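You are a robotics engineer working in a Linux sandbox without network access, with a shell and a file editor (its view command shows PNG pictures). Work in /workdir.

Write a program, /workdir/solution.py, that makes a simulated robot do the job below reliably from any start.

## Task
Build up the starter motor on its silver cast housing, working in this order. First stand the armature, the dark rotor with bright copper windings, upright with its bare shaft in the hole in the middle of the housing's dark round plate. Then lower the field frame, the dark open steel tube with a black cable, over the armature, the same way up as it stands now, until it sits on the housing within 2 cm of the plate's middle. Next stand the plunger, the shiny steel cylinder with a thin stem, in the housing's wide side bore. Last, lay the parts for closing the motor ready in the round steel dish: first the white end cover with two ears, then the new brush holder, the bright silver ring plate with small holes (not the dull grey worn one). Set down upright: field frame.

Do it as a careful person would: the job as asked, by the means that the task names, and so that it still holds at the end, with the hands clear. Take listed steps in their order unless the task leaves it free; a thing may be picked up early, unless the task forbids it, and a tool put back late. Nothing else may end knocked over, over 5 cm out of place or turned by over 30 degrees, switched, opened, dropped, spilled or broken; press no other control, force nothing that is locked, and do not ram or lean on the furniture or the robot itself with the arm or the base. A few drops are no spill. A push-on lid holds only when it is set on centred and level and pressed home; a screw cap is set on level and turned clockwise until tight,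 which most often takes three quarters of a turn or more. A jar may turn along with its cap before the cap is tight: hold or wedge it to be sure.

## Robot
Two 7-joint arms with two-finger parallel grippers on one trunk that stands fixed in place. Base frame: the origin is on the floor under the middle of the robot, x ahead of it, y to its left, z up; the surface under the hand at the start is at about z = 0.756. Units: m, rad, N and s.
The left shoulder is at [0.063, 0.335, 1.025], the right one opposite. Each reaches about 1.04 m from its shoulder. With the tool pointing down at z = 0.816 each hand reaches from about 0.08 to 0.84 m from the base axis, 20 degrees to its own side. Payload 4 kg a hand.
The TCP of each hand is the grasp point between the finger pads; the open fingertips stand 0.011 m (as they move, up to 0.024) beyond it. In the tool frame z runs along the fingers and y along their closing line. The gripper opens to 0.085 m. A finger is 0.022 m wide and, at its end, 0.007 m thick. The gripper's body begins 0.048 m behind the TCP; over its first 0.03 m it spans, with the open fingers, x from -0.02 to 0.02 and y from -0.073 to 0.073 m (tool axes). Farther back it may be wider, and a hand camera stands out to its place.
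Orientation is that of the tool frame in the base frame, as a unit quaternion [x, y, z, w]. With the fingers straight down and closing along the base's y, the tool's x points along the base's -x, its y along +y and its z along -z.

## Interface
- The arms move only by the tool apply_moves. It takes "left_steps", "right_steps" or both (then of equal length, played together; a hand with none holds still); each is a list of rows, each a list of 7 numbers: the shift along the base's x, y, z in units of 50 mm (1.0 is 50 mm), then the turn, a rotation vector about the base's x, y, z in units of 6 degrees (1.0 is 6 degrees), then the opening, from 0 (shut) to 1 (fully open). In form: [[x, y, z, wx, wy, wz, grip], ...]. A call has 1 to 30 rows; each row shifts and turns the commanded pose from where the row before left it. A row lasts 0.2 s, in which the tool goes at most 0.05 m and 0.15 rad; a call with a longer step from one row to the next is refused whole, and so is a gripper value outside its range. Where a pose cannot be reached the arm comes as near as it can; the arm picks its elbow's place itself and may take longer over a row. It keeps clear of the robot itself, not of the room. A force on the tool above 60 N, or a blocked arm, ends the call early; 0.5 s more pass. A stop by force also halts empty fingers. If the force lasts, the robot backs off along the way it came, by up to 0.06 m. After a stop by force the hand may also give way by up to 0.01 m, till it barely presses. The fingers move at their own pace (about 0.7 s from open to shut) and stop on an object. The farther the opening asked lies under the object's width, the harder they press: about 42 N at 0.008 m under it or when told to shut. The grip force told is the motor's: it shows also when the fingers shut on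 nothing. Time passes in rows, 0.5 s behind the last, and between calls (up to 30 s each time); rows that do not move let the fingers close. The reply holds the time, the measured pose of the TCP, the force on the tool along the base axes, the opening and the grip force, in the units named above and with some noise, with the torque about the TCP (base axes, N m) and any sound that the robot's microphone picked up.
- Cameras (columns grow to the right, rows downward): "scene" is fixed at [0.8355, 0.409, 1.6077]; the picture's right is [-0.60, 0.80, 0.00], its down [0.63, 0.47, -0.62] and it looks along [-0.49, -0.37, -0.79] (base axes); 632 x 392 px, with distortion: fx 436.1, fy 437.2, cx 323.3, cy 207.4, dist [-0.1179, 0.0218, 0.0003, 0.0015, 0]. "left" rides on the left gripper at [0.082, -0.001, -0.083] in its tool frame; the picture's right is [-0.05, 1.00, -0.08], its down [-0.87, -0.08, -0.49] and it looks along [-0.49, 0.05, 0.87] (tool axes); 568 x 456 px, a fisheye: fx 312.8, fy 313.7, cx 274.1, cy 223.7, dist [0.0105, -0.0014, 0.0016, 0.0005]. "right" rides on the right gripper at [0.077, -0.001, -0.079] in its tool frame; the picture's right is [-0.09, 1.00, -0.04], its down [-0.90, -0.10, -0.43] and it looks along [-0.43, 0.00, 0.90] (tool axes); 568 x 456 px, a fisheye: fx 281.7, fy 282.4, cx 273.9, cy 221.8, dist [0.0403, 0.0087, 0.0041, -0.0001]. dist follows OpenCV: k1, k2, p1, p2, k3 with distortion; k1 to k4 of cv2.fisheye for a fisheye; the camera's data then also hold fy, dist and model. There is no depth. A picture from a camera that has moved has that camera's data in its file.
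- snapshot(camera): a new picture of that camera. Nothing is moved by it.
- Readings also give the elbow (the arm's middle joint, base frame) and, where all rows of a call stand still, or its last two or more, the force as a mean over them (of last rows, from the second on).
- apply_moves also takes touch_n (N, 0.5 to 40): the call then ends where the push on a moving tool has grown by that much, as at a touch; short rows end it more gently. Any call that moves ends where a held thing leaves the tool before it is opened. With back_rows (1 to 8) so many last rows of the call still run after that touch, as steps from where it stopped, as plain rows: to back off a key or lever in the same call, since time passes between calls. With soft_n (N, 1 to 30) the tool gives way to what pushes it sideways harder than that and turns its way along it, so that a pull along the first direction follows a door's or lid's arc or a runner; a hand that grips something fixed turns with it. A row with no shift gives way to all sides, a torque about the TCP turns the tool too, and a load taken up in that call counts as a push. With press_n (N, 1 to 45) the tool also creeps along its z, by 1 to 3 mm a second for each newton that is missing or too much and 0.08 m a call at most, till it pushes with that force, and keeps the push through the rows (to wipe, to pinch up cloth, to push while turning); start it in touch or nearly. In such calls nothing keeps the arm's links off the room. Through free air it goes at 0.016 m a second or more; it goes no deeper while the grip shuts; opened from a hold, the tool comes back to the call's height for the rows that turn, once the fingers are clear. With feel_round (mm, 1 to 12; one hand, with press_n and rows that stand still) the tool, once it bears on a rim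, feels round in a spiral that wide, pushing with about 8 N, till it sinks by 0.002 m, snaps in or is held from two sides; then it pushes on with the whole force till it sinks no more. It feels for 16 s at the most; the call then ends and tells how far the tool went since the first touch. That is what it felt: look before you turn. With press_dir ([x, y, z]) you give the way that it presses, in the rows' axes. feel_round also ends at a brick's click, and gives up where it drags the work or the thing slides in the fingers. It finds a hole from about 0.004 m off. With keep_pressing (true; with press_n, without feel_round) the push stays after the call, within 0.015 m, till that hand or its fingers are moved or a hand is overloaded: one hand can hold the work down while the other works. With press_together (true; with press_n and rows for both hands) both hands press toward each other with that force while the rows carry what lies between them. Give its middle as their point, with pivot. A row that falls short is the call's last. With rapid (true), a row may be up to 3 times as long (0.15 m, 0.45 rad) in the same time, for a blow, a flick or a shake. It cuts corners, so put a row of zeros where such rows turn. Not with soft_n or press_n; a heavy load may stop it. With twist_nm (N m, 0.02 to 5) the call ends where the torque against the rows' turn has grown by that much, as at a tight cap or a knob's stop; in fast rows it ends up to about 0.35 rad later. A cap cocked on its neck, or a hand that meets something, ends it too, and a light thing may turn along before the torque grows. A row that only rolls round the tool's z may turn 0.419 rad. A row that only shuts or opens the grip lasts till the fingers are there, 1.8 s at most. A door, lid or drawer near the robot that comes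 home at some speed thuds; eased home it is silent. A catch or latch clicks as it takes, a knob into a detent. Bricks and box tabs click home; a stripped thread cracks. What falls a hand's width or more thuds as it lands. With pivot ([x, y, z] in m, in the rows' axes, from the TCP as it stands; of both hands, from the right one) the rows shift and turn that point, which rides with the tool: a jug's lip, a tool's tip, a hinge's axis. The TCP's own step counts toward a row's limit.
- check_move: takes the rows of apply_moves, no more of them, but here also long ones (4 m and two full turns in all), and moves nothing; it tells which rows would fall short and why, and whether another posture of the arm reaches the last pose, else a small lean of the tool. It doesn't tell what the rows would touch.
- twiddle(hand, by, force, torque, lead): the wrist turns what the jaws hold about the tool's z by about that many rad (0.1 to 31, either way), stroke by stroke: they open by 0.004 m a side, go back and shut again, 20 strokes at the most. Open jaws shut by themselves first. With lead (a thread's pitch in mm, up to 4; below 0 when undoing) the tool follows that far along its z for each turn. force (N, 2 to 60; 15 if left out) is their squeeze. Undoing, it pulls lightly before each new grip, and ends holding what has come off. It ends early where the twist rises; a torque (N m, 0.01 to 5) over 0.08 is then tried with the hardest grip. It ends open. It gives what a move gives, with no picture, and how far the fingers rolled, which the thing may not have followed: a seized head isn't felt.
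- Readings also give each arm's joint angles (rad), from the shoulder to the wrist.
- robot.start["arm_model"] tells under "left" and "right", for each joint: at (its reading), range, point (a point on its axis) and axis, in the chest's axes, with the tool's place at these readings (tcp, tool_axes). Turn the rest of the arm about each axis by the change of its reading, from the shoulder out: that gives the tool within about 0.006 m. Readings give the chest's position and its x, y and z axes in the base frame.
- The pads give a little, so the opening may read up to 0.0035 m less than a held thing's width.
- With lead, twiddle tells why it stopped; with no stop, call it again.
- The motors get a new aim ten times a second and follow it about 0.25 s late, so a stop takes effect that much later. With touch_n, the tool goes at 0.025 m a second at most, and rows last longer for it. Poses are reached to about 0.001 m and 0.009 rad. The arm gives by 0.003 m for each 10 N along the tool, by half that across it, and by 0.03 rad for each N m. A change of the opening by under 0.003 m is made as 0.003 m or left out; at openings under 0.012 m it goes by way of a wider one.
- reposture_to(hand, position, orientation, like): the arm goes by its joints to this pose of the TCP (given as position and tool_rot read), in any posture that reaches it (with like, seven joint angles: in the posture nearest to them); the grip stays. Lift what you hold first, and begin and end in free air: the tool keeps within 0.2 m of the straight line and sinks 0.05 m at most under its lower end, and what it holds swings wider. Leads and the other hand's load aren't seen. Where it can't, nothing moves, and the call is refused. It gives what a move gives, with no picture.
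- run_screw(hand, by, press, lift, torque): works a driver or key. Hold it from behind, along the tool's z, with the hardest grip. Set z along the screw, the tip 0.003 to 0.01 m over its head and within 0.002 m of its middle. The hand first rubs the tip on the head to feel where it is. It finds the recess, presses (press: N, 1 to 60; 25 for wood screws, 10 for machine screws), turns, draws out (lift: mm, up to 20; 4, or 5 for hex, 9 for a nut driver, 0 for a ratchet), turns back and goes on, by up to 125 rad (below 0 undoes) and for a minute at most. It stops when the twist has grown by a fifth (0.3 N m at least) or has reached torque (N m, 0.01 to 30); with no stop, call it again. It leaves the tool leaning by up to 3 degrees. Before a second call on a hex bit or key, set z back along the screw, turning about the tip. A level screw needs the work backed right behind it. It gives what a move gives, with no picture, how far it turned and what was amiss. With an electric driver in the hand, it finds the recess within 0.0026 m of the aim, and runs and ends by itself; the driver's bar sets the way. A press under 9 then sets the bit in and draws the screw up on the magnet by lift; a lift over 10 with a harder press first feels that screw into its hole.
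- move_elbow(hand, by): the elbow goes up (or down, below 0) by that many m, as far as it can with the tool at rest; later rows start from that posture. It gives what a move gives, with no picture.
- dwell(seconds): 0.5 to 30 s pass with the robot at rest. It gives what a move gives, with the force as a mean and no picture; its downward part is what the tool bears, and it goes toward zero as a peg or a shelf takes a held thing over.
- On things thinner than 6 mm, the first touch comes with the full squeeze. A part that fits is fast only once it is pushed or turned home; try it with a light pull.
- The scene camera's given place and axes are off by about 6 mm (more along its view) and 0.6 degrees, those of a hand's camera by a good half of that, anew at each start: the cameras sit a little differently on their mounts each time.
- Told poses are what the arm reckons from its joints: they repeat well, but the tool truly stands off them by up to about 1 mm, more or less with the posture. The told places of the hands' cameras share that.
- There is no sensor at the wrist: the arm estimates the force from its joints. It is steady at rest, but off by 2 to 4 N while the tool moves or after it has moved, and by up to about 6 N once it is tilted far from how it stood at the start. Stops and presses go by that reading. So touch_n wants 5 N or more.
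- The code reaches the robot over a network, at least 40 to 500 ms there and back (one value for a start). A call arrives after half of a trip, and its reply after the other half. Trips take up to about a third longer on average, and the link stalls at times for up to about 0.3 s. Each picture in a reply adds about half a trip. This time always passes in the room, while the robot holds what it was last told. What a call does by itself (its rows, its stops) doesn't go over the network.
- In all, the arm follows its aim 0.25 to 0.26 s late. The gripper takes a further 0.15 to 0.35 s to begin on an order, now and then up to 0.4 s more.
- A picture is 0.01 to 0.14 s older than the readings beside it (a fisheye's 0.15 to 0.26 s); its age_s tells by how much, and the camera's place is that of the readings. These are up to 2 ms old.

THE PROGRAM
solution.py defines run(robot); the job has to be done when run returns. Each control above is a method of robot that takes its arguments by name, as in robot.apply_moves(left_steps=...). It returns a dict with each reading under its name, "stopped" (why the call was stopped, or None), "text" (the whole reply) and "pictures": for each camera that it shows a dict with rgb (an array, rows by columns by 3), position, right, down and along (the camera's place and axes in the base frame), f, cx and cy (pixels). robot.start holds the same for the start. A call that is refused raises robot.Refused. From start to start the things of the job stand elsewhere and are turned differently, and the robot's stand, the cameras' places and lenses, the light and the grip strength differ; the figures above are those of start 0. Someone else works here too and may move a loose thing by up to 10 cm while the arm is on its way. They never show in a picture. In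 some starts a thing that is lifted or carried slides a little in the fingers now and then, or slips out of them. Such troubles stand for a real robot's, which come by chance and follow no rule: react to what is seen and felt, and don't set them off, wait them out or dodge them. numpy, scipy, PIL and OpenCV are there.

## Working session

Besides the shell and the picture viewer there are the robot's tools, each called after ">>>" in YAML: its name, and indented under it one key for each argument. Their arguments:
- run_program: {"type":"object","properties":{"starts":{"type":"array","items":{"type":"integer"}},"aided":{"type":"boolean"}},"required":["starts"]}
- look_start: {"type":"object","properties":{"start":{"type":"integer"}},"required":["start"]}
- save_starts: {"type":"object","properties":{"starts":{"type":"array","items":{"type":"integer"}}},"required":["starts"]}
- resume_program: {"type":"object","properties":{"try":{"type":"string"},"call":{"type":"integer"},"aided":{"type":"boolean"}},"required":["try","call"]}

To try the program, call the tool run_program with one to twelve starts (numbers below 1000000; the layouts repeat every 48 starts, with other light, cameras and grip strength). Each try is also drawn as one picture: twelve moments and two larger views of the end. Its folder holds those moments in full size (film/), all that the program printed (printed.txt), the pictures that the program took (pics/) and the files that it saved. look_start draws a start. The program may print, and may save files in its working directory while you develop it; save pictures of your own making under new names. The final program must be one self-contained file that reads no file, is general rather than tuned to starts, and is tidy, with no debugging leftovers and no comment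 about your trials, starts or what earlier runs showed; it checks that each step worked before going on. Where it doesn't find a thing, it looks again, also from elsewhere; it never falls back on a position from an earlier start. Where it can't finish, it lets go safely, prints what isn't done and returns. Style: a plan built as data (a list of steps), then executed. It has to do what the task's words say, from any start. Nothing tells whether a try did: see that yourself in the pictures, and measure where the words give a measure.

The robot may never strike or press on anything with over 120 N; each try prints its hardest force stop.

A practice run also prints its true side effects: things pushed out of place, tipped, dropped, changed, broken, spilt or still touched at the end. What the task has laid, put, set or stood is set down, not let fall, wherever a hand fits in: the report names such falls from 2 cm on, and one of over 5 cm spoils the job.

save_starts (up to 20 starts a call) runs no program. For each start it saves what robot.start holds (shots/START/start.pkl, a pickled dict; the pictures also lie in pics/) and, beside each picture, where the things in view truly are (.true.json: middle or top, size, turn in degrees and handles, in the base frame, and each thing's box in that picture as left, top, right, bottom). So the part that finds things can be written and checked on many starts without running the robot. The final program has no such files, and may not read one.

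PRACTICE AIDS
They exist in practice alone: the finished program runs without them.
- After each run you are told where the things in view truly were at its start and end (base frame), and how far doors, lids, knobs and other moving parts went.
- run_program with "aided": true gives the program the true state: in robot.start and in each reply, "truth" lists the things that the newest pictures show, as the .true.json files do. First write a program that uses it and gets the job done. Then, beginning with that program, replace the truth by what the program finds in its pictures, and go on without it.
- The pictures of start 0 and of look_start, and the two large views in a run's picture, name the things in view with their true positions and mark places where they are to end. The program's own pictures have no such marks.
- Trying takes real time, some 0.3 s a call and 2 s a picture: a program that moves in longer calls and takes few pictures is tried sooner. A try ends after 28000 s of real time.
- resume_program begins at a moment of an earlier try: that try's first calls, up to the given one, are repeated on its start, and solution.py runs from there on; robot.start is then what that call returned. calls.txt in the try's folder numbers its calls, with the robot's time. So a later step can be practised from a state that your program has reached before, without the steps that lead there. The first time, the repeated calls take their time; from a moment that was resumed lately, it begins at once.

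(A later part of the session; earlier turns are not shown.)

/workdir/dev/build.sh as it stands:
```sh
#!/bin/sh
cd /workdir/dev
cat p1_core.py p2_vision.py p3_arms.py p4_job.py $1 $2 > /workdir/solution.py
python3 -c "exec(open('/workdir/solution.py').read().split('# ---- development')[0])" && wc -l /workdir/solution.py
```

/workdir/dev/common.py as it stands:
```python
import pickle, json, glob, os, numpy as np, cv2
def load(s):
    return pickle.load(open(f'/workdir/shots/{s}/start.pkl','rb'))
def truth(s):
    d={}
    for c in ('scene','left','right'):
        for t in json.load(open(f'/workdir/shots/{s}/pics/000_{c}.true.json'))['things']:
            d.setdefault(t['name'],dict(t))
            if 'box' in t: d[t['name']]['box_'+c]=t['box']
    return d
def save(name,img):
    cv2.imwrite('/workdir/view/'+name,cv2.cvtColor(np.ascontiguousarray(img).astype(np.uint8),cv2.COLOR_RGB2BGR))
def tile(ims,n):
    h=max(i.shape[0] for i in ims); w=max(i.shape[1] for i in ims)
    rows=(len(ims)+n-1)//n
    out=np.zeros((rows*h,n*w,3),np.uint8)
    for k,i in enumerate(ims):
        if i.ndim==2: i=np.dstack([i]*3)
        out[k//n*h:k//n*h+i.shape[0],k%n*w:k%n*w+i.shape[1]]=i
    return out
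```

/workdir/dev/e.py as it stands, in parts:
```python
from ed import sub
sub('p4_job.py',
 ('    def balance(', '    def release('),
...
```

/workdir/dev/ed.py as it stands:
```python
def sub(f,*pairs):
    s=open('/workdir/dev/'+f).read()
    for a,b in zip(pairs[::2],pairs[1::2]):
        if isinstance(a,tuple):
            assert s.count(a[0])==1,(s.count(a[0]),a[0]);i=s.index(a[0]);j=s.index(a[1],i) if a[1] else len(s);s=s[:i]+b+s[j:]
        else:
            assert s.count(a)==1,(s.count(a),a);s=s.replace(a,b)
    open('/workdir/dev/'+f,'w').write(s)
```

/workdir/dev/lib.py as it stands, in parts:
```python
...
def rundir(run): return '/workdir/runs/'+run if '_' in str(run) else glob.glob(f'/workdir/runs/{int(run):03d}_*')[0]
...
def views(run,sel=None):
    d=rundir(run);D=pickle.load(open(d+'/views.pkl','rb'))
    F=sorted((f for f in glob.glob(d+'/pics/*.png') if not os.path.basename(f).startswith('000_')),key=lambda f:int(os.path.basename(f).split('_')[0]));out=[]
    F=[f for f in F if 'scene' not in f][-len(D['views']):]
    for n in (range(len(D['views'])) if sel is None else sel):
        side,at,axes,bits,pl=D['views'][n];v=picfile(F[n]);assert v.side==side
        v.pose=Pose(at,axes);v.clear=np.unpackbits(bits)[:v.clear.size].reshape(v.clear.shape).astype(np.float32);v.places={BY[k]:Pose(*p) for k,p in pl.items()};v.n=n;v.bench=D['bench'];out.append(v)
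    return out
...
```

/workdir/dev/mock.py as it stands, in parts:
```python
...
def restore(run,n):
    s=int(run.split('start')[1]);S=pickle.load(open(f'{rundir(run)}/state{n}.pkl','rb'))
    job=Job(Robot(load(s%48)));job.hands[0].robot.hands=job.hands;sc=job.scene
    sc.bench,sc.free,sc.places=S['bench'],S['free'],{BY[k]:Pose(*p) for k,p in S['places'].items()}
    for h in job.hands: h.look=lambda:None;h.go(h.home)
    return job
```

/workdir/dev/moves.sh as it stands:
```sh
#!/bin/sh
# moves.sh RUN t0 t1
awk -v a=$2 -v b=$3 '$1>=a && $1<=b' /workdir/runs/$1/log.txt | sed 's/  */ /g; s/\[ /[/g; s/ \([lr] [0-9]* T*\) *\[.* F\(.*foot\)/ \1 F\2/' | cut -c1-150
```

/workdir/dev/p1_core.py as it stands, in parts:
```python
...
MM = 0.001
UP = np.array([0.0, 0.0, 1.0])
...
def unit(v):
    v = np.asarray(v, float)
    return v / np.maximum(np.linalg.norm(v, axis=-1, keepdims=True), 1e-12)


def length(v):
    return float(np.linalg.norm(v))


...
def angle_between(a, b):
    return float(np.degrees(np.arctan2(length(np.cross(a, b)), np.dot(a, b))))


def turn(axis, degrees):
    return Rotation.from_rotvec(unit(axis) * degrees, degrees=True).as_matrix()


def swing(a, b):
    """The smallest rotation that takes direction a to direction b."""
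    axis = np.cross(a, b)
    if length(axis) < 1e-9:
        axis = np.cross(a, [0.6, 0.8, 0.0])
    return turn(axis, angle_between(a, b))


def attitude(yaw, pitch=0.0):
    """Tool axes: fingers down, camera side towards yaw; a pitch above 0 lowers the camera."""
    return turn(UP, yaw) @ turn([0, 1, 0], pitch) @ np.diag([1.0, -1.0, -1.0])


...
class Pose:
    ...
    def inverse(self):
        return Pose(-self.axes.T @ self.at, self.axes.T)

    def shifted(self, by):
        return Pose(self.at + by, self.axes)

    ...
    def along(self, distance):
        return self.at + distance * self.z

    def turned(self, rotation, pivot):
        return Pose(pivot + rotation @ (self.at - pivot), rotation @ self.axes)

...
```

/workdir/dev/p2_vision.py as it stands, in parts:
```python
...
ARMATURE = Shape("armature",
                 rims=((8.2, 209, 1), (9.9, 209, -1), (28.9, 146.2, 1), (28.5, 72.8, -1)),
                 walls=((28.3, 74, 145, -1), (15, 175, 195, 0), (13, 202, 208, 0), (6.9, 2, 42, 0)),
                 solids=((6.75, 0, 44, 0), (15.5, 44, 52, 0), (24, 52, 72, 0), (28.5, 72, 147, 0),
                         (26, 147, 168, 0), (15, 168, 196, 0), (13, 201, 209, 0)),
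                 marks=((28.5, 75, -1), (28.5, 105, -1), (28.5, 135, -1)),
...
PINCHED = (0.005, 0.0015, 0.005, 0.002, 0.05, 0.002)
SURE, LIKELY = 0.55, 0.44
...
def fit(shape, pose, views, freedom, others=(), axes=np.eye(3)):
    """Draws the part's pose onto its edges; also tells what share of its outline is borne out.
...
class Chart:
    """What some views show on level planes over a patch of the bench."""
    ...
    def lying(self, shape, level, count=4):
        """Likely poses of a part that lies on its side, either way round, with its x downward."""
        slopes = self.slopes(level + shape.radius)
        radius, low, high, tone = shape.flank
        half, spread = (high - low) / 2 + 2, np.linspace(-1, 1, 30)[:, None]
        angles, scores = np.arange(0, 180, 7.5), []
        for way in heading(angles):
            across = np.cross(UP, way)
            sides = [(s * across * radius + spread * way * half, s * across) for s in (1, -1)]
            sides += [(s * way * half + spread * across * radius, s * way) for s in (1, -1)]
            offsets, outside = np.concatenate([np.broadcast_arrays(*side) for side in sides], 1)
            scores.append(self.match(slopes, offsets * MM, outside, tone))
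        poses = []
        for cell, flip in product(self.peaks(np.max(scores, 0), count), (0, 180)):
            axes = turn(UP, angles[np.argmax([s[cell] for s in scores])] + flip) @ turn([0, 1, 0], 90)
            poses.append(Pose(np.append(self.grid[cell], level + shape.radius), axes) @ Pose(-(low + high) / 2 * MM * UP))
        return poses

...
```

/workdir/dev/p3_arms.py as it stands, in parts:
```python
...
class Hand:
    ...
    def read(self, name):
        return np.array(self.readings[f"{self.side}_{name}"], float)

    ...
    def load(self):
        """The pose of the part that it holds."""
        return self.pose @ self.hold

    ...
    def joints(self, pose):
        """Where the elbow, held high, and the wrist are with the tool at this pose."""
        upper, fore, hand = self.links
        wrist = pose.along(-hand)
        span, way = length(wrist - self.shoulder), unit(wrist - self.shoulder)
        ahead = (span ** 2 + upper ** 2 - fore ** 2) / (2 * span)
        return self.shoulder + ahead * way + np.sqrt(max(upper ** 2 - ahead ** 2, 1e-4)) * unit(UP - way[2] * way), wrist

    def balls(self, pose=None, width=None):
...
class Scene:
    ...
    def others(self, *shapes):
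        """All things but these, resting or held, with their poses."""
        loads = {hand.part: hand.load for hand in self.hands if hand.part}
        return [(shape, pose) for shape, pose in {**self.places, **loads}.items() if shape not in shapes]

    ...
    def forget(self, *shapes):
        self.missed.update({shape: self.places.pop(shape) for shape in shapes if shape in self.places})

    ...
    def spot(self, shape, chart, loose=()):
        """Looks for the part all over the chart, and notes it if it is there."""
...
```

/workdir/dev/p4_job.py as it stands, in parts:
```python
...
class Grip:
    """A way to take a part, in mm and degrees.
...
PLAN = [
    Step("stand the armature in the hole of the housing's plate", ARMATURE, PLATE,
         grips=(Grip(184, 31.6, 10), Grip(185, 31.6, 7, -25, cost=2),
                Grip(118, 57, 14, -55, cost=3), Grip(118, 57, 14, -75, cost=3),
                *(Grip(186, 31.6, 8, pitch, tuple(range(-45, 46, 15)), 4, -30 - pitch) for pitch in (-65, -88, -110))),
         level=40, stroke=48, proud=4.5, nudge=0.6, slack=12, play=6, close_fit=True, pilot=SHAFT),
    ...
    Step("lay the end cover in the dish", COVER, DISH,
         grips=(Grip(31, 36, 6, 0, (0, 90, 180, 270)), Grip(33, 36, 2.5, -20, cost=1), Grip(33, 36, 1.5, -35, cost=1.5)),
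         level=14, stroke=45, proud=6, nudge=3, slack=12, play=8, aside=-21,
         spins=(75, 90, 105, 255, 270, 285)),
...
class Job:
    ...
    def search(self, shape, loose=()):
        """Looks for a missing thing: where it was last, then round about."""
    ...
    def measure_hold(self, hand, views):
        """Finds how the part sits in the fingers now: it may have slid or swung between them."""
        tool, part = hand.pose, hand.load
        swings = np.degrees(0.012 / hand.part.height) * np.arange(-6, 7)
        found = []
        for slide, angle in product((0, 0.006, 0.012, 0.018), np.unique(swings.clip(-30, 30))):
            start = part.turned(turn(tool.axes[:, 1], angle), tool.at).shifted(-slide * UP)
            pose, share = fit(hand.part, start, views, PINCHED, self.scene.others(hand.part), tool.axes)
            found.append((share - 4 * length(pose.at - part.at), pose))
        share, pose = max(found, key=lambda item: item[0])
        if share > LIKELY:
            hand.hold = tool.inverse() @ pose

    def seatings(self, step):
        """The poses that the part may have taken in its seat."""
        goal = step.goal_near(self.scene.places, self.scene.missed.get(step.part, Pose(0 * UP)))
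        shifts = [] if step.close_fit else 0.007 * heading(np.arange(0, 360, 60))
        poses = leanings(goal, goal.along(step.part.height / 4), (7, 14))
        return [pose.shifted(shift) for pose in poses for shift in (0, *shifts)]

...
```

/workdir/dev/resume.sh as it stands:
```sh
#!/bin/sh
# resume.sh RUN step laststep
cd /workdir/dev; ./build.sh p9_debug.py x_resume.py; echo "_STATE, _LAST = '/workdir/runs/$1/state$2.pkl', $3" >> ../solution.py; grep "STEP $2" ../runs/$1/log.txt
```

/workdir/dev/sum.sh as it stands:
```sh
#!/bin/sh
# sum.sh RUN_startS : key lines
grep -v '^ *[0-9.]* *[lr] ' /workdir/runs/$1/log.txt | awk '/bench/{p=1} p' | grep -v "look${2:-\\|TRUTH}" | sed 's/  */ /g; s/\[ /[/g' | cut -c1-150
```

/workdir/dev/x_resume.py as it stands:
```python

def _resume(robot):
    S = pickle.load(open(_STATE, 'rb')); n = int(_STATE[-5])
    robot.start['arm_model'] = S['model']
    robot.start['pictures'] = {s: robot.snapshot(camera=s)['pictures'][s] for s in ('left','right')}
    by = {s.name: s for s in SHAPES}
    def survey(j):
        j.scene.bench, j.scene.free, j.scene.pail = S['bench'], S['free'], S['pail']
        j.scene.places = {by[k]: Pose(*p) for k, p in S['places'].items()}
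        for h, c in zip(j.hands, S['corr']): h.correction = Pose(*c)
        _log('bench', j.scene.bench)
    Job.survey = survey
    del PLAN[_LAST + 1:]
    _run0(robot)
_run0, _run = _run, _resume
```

View /workdir/view/a.png

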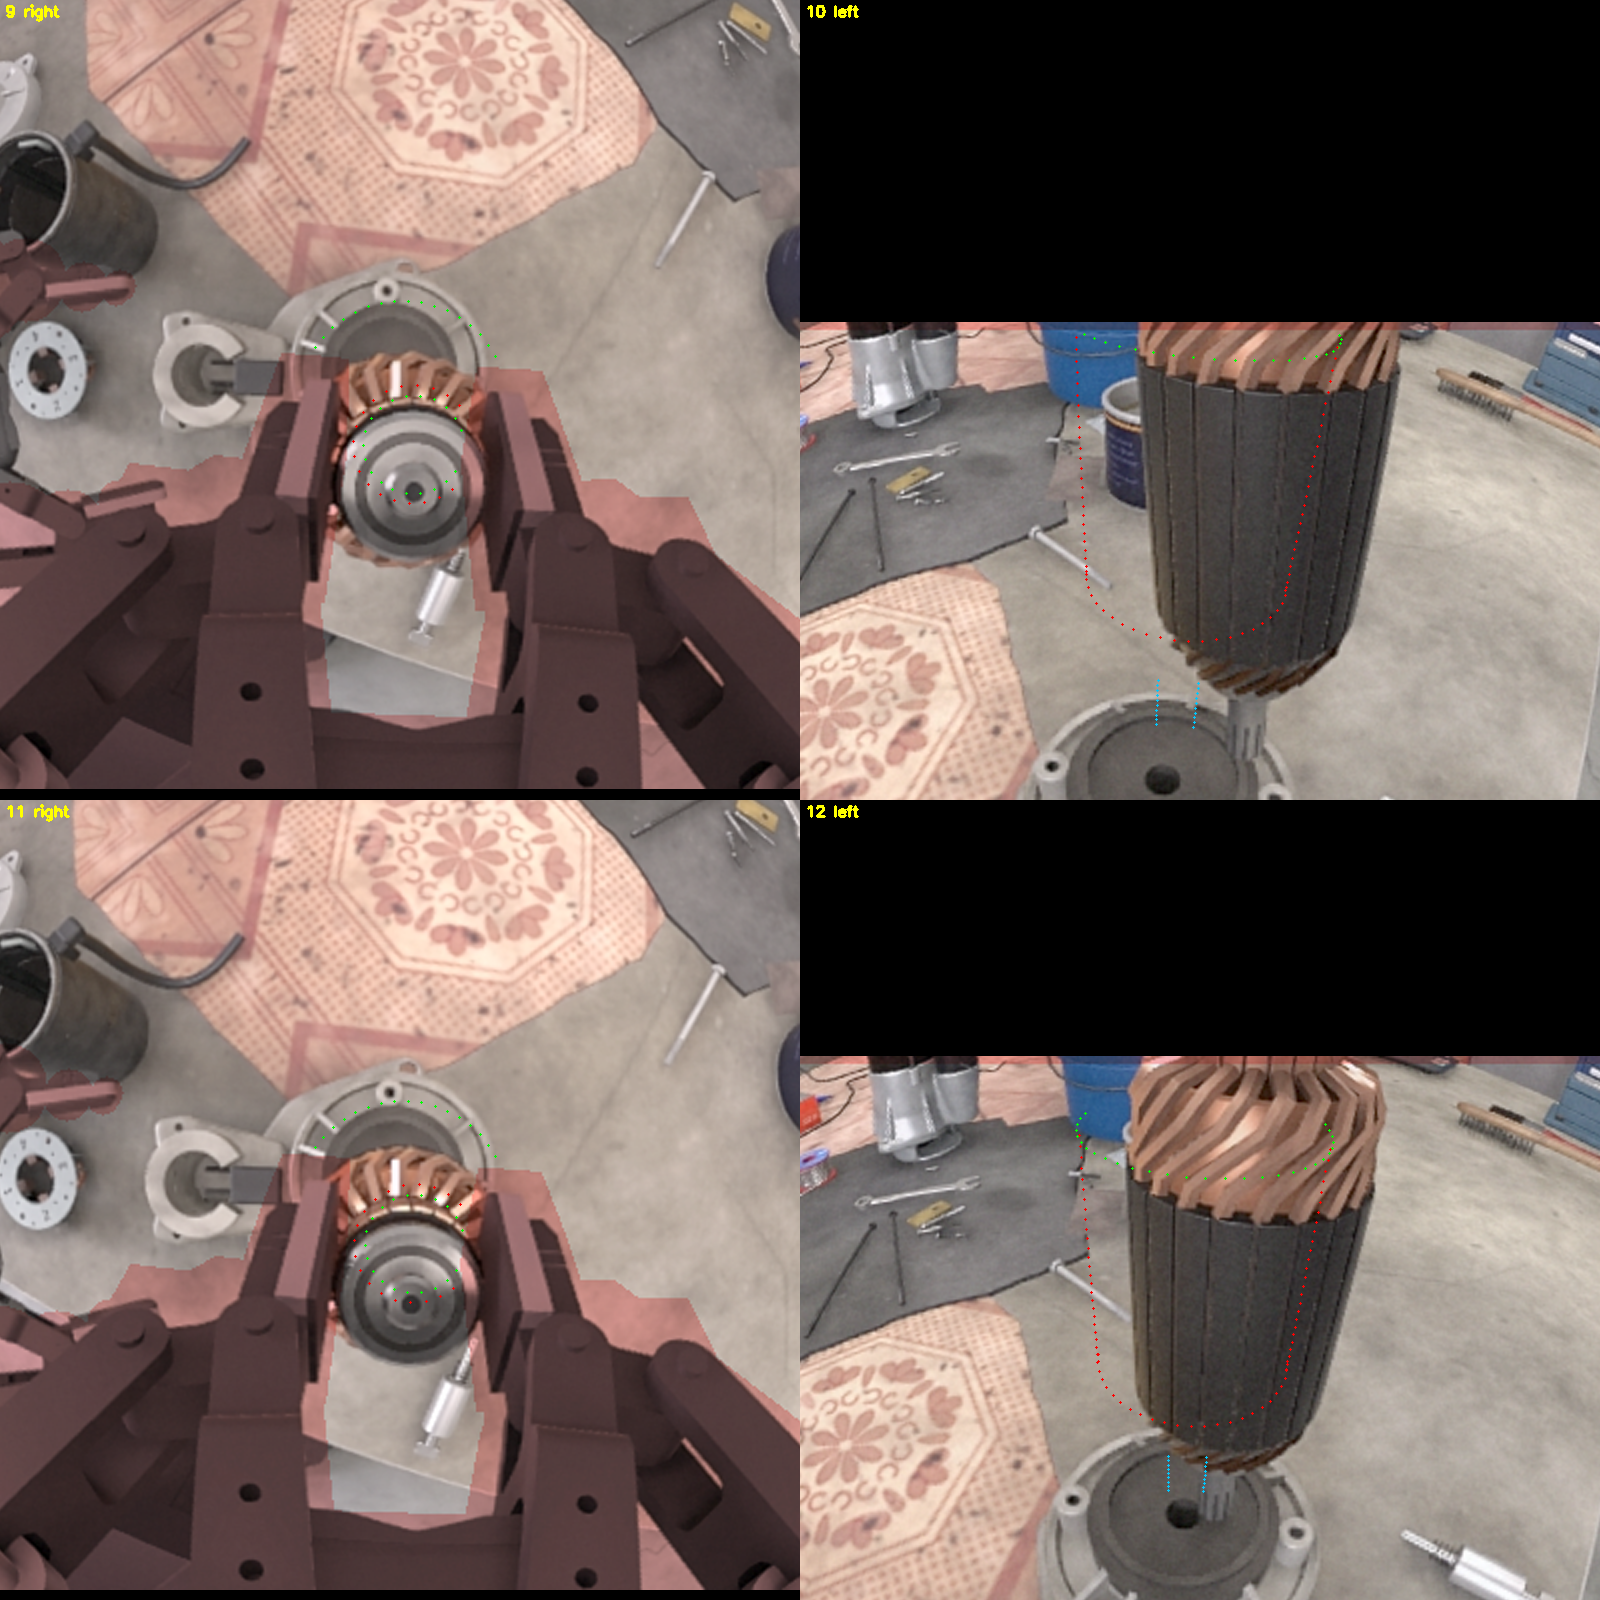

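```bash
cd /workdir/dev; cat > t27.py <<'E'
from lib import *
import re
run='043_start120';S=pickle.load(open(rundir('038_start120')+'/state0.pkl','rb'))
L=open(rundir(run)+'/log.txt').read().split('\n');looks=[];cases=[]
for i,l in enumerate(L):
    if m:=re.search(r'look (\d+)',l): looks.append(int(m[1]))
    if '   hold' in l and 'TRUTH' in L[i+1]:
        h=np.array([float(x) for x in re.findall(r'-?[\d.]+',l)[1:7]]);cases.append((looks[-2:],np.array([float(x) for x in re.findall(r'-?[\d.]+',L[i+1])[1:4]]),h))
for ns,c,h in cases[:4]+cases[8:40:6]:
    V=views(run,ns);part=V[0].places[ARMATURE];o=[(s,p) for s,p in V[0].places.items() if s is not ARMATURE]
    ax=part.axes@attitude(-49+49,-30) ; ax=attitude(60,-30);ax=swing(UP,part.z)@ax
    tool=Pose(part.at-ax@h[:3]*MM,ax);res=[];t=time.time()
    across=np.cross(tool.axes[:,1],UP)
    for creep,slide,angle in product((0,-.008,.008),(0,.006,.012,.018),np.degrees(0.012/.209)*np.arange(-6,7)):
        p,s=fit(ARMATURE,part.turned(turn(tool.axes[:,1],angle),tool.at).shifted(creep*across-slide*UP),V,PINCHED,o,tool.axes)
        res.append((s,creep,f"{s:.2f} c{creep*1000:.0f} {(p.along(.1055)-c)*1000}"))
    res.sort(reverse=True);print(ns,res[0][2],'|',res[1][2],'| plain',[r for r in res if r[1]==0][0][2],f'{time.time()-t:.1f}s')
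E
python3 t27.py
```

```text
[9, 10] 0.52 c8 [  6.6 -11.6  -1.5] | 0.51 c8 [  2.2 -14.9   4. ] | plain 0.48 c0 [ 5.2 -7.7 -9.8] 3.8s
[11, 12] 0.52 c8 [  0.5 -11.   -4.7] | 0.48 c8 [  1.  -11.   -1.9] | plain 0.46 c0 [ 0.3 -7.8  6.6] 3.7s
[13, 14] 0.47 c8 [  0.4 -13.2  -4.7] | 0.46 c0 [ 1.  -9.3  7.7] | plain 0.46 c0 [ 1.  -9.3  7.7] 3.6s
[15, 16] 0.51 c8 [ 3.5 -5.8 -5.4] | 0.48 c-8 [ 2.7 -5.  -3.7] | plain 0.46 c0 [ 4.8 -0.3  7.4] 3.7s
[25, 26] 0.49 c-8 [ 4.1 -6.3  4.4] | 0.46 c0 [ 5.4 -3.9  6.6] | plain 0.46 c0 [ 5.4 -3.9  6.6] 3.7s
[37, 38] 0.49 c8 [ 4.3 -3.5  3. ] | 0.48 c-8 [  1.4 -11.    4.6] | plain 0.45 c0 [ 2.8 -9.  -2.6] 3.8s
[49, 50] 0.51 c8 [ 4.7 -5.7 -0.3] | 0.48 c8 [  3.6  -9.  -13.2] | plain 0.42 c0 [  3.1  -8.2 -12.2] 3.7s
[61, 62] 0.47 c0 [  3.7  -8.7 -13.2] | 0.46 c8 [ 3.  -6.3 -9.7] | plain 0.47 c0 [  3.7  -8.7 -13.2] 3.7s
[73, 74] 0.53 c8 [  3.2  -6.  -17.4] | 0.52 c8 [  3.6  -6.5 -10.8] | plain 0.46 c0 [  6.3   2.1 -13.6] 3.7s
```

```bash
cd /workdir/dev; sed -i 's/ax=part.axes@attitude(-49+49,-30) ; ax=attitude(60,-30);ax=swing(UP,part.z)@ax/ax=part.axes@attitude(-45,-30)/' t27.py; python3 t27.py
```

```text
[9, 10] 0.82 c8 [-1.6  0.9  0.3] | 0.82 c8 [-1.6  0.9  0.3] | plain 0.49 c0 [-0.2  1.5  0. ] 3.8s
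[11, 12] 0.76 c8 [-1.9  1.3  0.7] | 0.76 c8 [-2.   1.3  0.9] | plain 0.43 c0 [-2.5  1.4  6.5] 3.8s
[13, 14] 0.80 c8 [-1.5  0.4  0.7] | 0.79 c8 [-1.5  0.4  0.6] | plain 0.43 c0 [-2.  -0.6  7. ] 3.6s
[15, 16] 0.76 c8 [-1.9  0.8  0.5] | 0.75 c8 [-1.9  0.8  0.7] | plain 0.43 c0 [3.6 1.5 0.4] 3.8s
[25, 26] 0.50 c8 [  3.9   2.4 -12.5] | 0.49 c8 [ 4.   2.1 -3.4] | plain 0.47 c0 [ 2.2  1.6 -1.7] 3.8s
[37, 38] 0.50 c-8 [ 1.9  2.1 -0. ] | 0.46 c8 [ 0.6  1.6 -0.8] | plain 0.46 c0 [ 10.4   3.4 -13.4] 3.6s
[49, 50] 0.51 c8 [ 11.1   4.7 -14. ] | 0.45 c8 [-4.5  0.2 -0.3] | plain 0.44 c0 [ 10.2   3.3 -12.6] 3.8s
[61, 62] 0.50 c8 [ 1.7  1.  -1.4] | 0.48 c8 [ -1.8   0.6 -17.7] | plain 0.40 c0 [10.4  4.   1.1] 3.7s
[73, 74] 0.78 c8 [-1.6  0.3 -0.4] | 0.60 c8 [-1.7  0.1 -4.7] | plain 0.48 c0 [6.5 1.8 0. ] 3.7s
```

```bash
cd /workdir/dev; python3 - <<'E'
import glob,re,collections,numpy as np
S=collections.defaultdict(list);C=collections.defaultdict(list)
for f in glob.glob('/workdir/runs/03[568]*/log.txt'):
    for l in open(f):
        if m:=re.search(r'STEP \d (.*) call',l): p=m[1]
        if m:=re.search(r'   hold.*\[([\d.]+)[,\]][^\[]*$',l): S[p].append(float(m[1]))
        if m:=re.search(r'confirm ([a-z ]+) \[([\d.]+)',l): C[m[1]].append(float(m[2]))
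for D in (S,C):
  for k,v in D.items(): print(k,len(v),np.percentile(v,[0,10,50,100]))
E
```

```text
armature 44 [0.45 0.49 0.73 0.83]
field frame 50 [0.52  0.639 0.72  0.85 ]
plunger 29 [0.6   0.664 0.81  0.88 ]
end cover 23 [0.67 0.69 0.79 0.87]
brush holder 23 [0.83  0.852 0.88  0.92 ]
armature 32 [0.46  0.691 0.75  0.78 ]
housing 78 [0.44  0.667 0.77  0.86 ]
field frame 23 [0.53 0.58 0.66 0.75]
plunger 23 [0.55 0.58 0.63 0.71]
side bore 29 [0.61  0.638 0.73  0.83 ]
end cover 30 [0.71  0.739 0.84  0.89 ]
dish 46 [0.62 0.67 0.74 0.84]
brush holder 29 [0.88 0.92 0.95 0.95]
```

```bash
cd /workdir/dev; python3 - <<'E'
from ed import sub
sub('p4_job.py',("        tool, part = hand.pose, hand.load\n        swings","        if share > LIKELY:\n            hand.hold = tool.inverse() @ pose"),
'''        tool, part, found = hand.pose, hand.load, []
        closing = tool.axes[:, 1]
        swings = np.unique(np.clip(np.degrees(0.012 / hand.part.height) * np.arange(-6, 7), -30, 30))
        for creep in np.outer((0, 0.005, -0.005, 0.01, -0.01), np.cross(closing, UP)):
            for slide, angle in product((0, 0.006, 0.012, 0.018), swings):
                start = part.turned(turn(closing, angle), tool.at).shifted(creep - slide * UP)
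                pose, share = fit(hand.part, start, views, PINCHED, self.scene.others(hand.part), tool.axes)
                found.append((share - 4 * length(pose.at - part.at), pose))
            share, pose = max(found, key=lambda item: item[0])
            if share > SURE:
                break
''')
E
./resume.sh 038_start120 0 0
```

```text
1534 /workdir/solution.py
  61.5 STEP 0 armature call 33
```

>>> resume_program:
  try: "038_start120"
  call: 50
  aided: true

```text
start 120: the program ran to its end; ended at 320 s after 103 calls; force stops 0; side effects: none; picture: runs/044_start120/film.png
truly, at the start (base frame, m): armature middle [0.407, -0.403, 0.86], turned 134.0 degrees; housing bearing bore top [0.548, -0.144, 0.795], turned -94.0 degrees; field frame middle [0.584, 0.097, 0.822], turned -2.0 degrees; field frame seat top [0.548, -0.144, 0.837], turned -94.0 degrees; solenoid plunger middle [0.409, -0.231, 0.766], turned -92.0 degrees; plunger bore top [0.511, -0.035, 0.773], turned -94.0 degrees; end cover middle [0.647, 0.262, 0.774], turned 165.0 degrees; screw dish top [0.488, 0.275, 0.769], turned -82.0 degrees; brush holder middle [0.458, 0.109, 0.764], turned 130.0 degrees; number one carbon brush middle [0.445, 0.125, 0.763], slid to -0.0 (shut 0.0, open 0.007); number four carbon brush middle [0.474, 0.122, 0.763], slid to -0.0 (shut 0.0, open 0.007); steel parts dish middle [0.488, 0.275, 0.776], turned -82.0 degrees; drive housing middle [0.533, -0.097, 0.798], turned -94.0 degrees; field lead middle [0.634, 0.055, 0.796]
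truly, at the end (base frame, m): armature middle [0.551, -0.14, 0.9], turned -83.0 degrees; housing bearing bore top [0.551, -0.14, 0.795], turned -91.0 degrees; field frame middle [0.584, 0.097, 0.822], turned -2.0 degrees; field frame seat top [0.551, -0.14, 0.837], turned -91.0 degrees; solenoid plunger middle [0.409, -0.231, 0.766], turned -92.0 degrees; plunger bore top [0.51, -0.032, 0.773], turned -91.0 degrees; end cover middle [0.647, 0.262, 0.774], turned 165.0 degrees; screw dish top [0.488, 0.275, 0.769], turned -82.0 degrees; brush holder middle [0.458, 0.109, 0.764], turned 130.0 degrees; empty pail middle [0.55, 0.669, 0.879], turned 67.0 degrees
truly, parts that move: number one carbon brush slides from 0 (shut) to 7 (open) mm: -0 at the start, -0 to -0 on the way, -0 at the end; number four carbon brush slides from 0 (shut) to 7 (open) mm: -0 at the start, -0 to -0 on the way, -0 at the end; shift lever turns from 0 (shut) to 25 (open) degrees: -0 at the start, -0 to -0 on the way, -0 at the end; scrap pail handle turns from 0 (shut) to 236 (open) degrees: -0 at the start, -0 to -0 on the way, -0 at the end; empty pail handle turns from 0 (shut) to 236 (open) degrees: -0 at the start, -0 to -0 on the way, -0 at the end; number three carbon brush slides from 0 (shut) to 7 (open) mm: -0 at the start, -0 to -0 on the way, -0 at the end; number two carbon brush slides from 0 (shut) to 7 (open) mm: -0 at the start, -0 to -0 on the way, -0 at the end
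stand the armature in the hole of the housing's plate: the armature is not where it was
stand the armature in the hole of the housing's plate: the armature is not where it was
stand the armature in the hole of the housing's plate: stopped in row 12 (right hand): the held thing left the tool; the commanded pose is now the measured one
done: stand the armature in the hole of the housing's plate
```

```bash
cd /workdir/dev; ./sum.sh 044_start120 " " | tail -n +14; ./moves.sh 044_start120 186 212; ./sum.sh 043_start120 | sed -n 6p
```

```text
 171.2 TRUTH armature [0.642, -0.428, 0.784] 127.0 90 [0.748, 0.82]
 185.9 GRIP armature right 186 -110 -45 [695.8 -375.1 793.8] z[38.7 -18.3 -38.1] x52 0.3s
 185.9 confirm armature [0.63] [-0.4 -1.8 -0. ]
 185.9 TRUTH armature [0.642, -0.428, 0.784] 127.0 90 [0.748, 0.82]
 198.9 TROUBLE stopped in row 12 (right hand): the held thing left the tool; the commanded pose is now the measured one []
 205.2 SEARCH armature
 217.9 settle grease tin [735.5 -465.6 755.4] z[-0. -0. 57.3] x-0 [0.95, 0.95, 0.95, 0.95, 0.26, 0.24] 0.2s
 217.9 settle armature [570.3 -511.1 783.9] z[42. 39. 0.] x44 [0.67, 0.57, 0.47, 0.43, 0.43, 0.42] 2.7s
 217.9 TRUTH armature [0.648, -0.438, 0.784] -47.0 90 [0.746, 0.822]
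 232.6 GRIP armature right 186 -88 -45 [699.7 -376.4 794.5] z[26.1 -31. -40.5] x41 0.4s
 232.6 confirm armature [0.69] [2.3 -3.4 -0. ]
 232.6 TRUTH armature [0.648, -0.438, 0.784] -47.0 90 [0.746, 0.822]
 268.1 confirm housing [0.78] [1.7 4.9 -0. ]
 268.1 TRUTH field frame seat [0.551, -0.14, 0.837] -91.0
 268.1 hold [-90.6 -1.7 177.2] z[28.1 0.2 -49.9] x-49 -> [-119.3 -1.5 159.4] z[34.2 0.3 -46. ] x-51 [0.83, 0.49, 0.48, 0.47, 0.47, 0.47]
 268.1 TRUTH armature [0.531, -0.151, 0.975] -83.0 7 [0.866, 1.084]
 268.1 pilot [-0.1 -0. 0. ] [0.88] seat [549.4 -139.5 755.4]
 277.9 confirm housing [0.76] [0. 0. -0.]
 277.9 TRUTH field frame seat [0.551, -0.14, 0.837] -91.0
 277.9 hold [-119.4 -1.6 159.4] z[34.2 0.3 -46. ] x-51 -> [-119. -1.6 158.9] z[34.2 0.4 -45.9] x-51 [0.74, 0.57, 0.53, 0.51, 0.5, 0.5]
 277.9 TRUTH armature [0.55, -0.141, 0.95] -83.0 0 [0.844, 1.055]
 277.9 pilot [-0.3 -0.2 -0. ] [0.66] seat [549.4 -139.5 755.4]
 307.6 settle armature [550.9 -140.3 794.4] z[-0.4 0.1 57.3] x60 [0.7, 0.48, 0.46, 0.46, 0.42, 0.4] 0.5s
 307.6 TRUTH armature [0.551, -0.14, 0.9] -83.0 0 [0.795, 1.006]
 307.6 ERROR armature 0.16
 320.1 END
 188.0 r 5 [681.3 -359. 817.9] z[38.5 -18.8 -38.1] x51 F [0.1 1.5 1.5] w48.5 e20/49 
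 190.5 r 9 T [695.5 -377.9 793.5] z[38.6 -18.5 -38.1] x52 F [0. 0.9 2.3] w48.5 e20/47 
 191.8 r 3 [696.7 -377.8 793.9] z[38.6 -18.5 -38.1] x52 F [-1.7 0.2 0.2] w48.5 e20/47 
 193.8 r 4 [696.9 -376.7 793.6] z[38.7 -18.4 -38. ] x52 F [-1.1 1.7 -1. ] w37.6 e20/47 
 195.7 r 4 [697.6 -376. 794.5] z[38.8 -18.3 -38. ] x52 F [0.1 2.8 1. ] w31.5 e20/47 
 198.9 r 46 [681.6 -393.1 867. ] z[32.8 -13.6 -44.9] x36 F [-1.9 0.2 1.2] w16.3 e7/60 stopped in row 12 (right hand): the held thing left the tool; th
 198.9 TROUBLE stopped in row 12 (right hand): the held thing left the tool; the commanded pose is now the measured one []
 200.4 r 4 [681.7 -393.1 867. ] z[32.9 -13.4 -44.9] x36 F [-1.7 0.7 0.2] w20.3 e7/60 
 202.7 r 4 [681.7 -393.2 867. ] z[32.9 -13.4 -44.9] x36 F [-1.7 0.7 0.2] w47.7 e7/60 
 205.2 r 9 [681.9 -393. 931.5] z[32.9 -13.4 -44.9] x36 F [-0.4 1.1 1.9] w47.7 e4/63 
 205.2 SEARCH armature
 209.4 r 14 [561.1 -485.5 1087.3] z[31.9 18.1 -44.1] x30 F [0. 1.7 1.6] w85.1 e5/67 
 209.4 look 9 right
 142.9 settle grease tin [730. -460. 755.4] z[-0. -0. 57.3] x0 [0.97, 0.97, 0.97, 0.97, 0.36, 0.33] 0.2s
```

View /workdir/runs/044_start120/film.png

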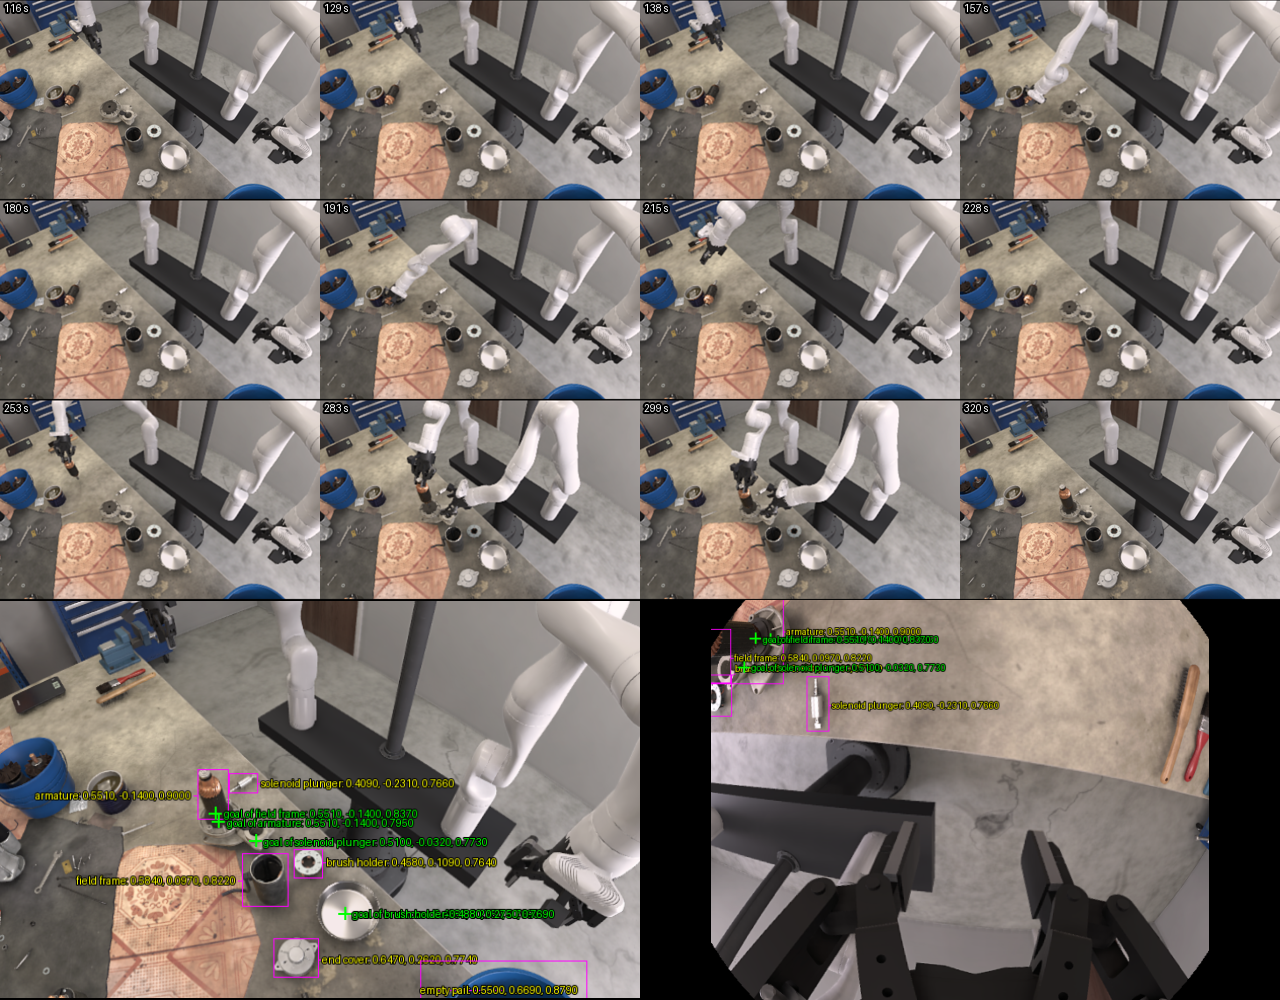

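```bash
cd /workdir/dev; cat > t28.py <<'E'
from mock import *
V=views('034_start20',[1,2,3]);job=restore('028_start20',0);sc=job.scene;sc.forget(ARMATURE);m=np.array([.564,-.3])
print(sc.spot(ARMATURE,Chart(V,m-.24,m+.24),job.seatings(PLAN[0])));p=sc.places.get(ARMATURE);print(p and (p.along(.1055)*1000,angle_between(p.z,UP)),'true 568 -269 813 114')
E
python3 t28.py; awk 'length>120{print FILENAME": "FNR": "length}' p[1-4]*.py; python3 -m pyflakes --version 2>/dev/null
```

```text
True
(array([ 568. , -268.8,  812.1]), 115.54122880669496) true 568 -269 813 114
p2_vision.py: 332: 122
p3_arms.py: 97: 121
p4_job.py: 115: 121
```

```bash
cd /workdir/dev; python3 - <<'E'
from ed import sub
sub('p2_vision.py',"""            poses.append(Pose(np.append(self.grid[cell], level + shape.radius), axes) @ Pose(-(low + high) / 2 * MM * UP))
""","""            middle = Pose(np.append(self.grid[cell], level + shape.radius), axes)
            poses.append(Pose(middle.along(-(low + high) / 2 * MM), axes))
""")
sub('p3_arms.py',"""        return self.shoulder + ahead * way + np.sqrt(max(upper ** 2 - ahead ** 2, 1e-4)) * unit(UP - way[2] * way), wrist
""","""        above = np.sqrt(max(upper ** 2 - ahead ** 2, 1e-4))
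        return self.shoulder + ahead * way + above * unit(UP - way[2] * way), wrist
""")
sub('p4_job.py',"grips=(Grip(31, 36, 6, 0, (0, 90, 180, 270)), Grip(33,","grips=(Grip(31, 36, 6, 0, (0, 90, 180, 270)),\n                Grip(33,")
E
./build.sh p9_debug.py
```

```text
1522 /workdir/solution.py
```

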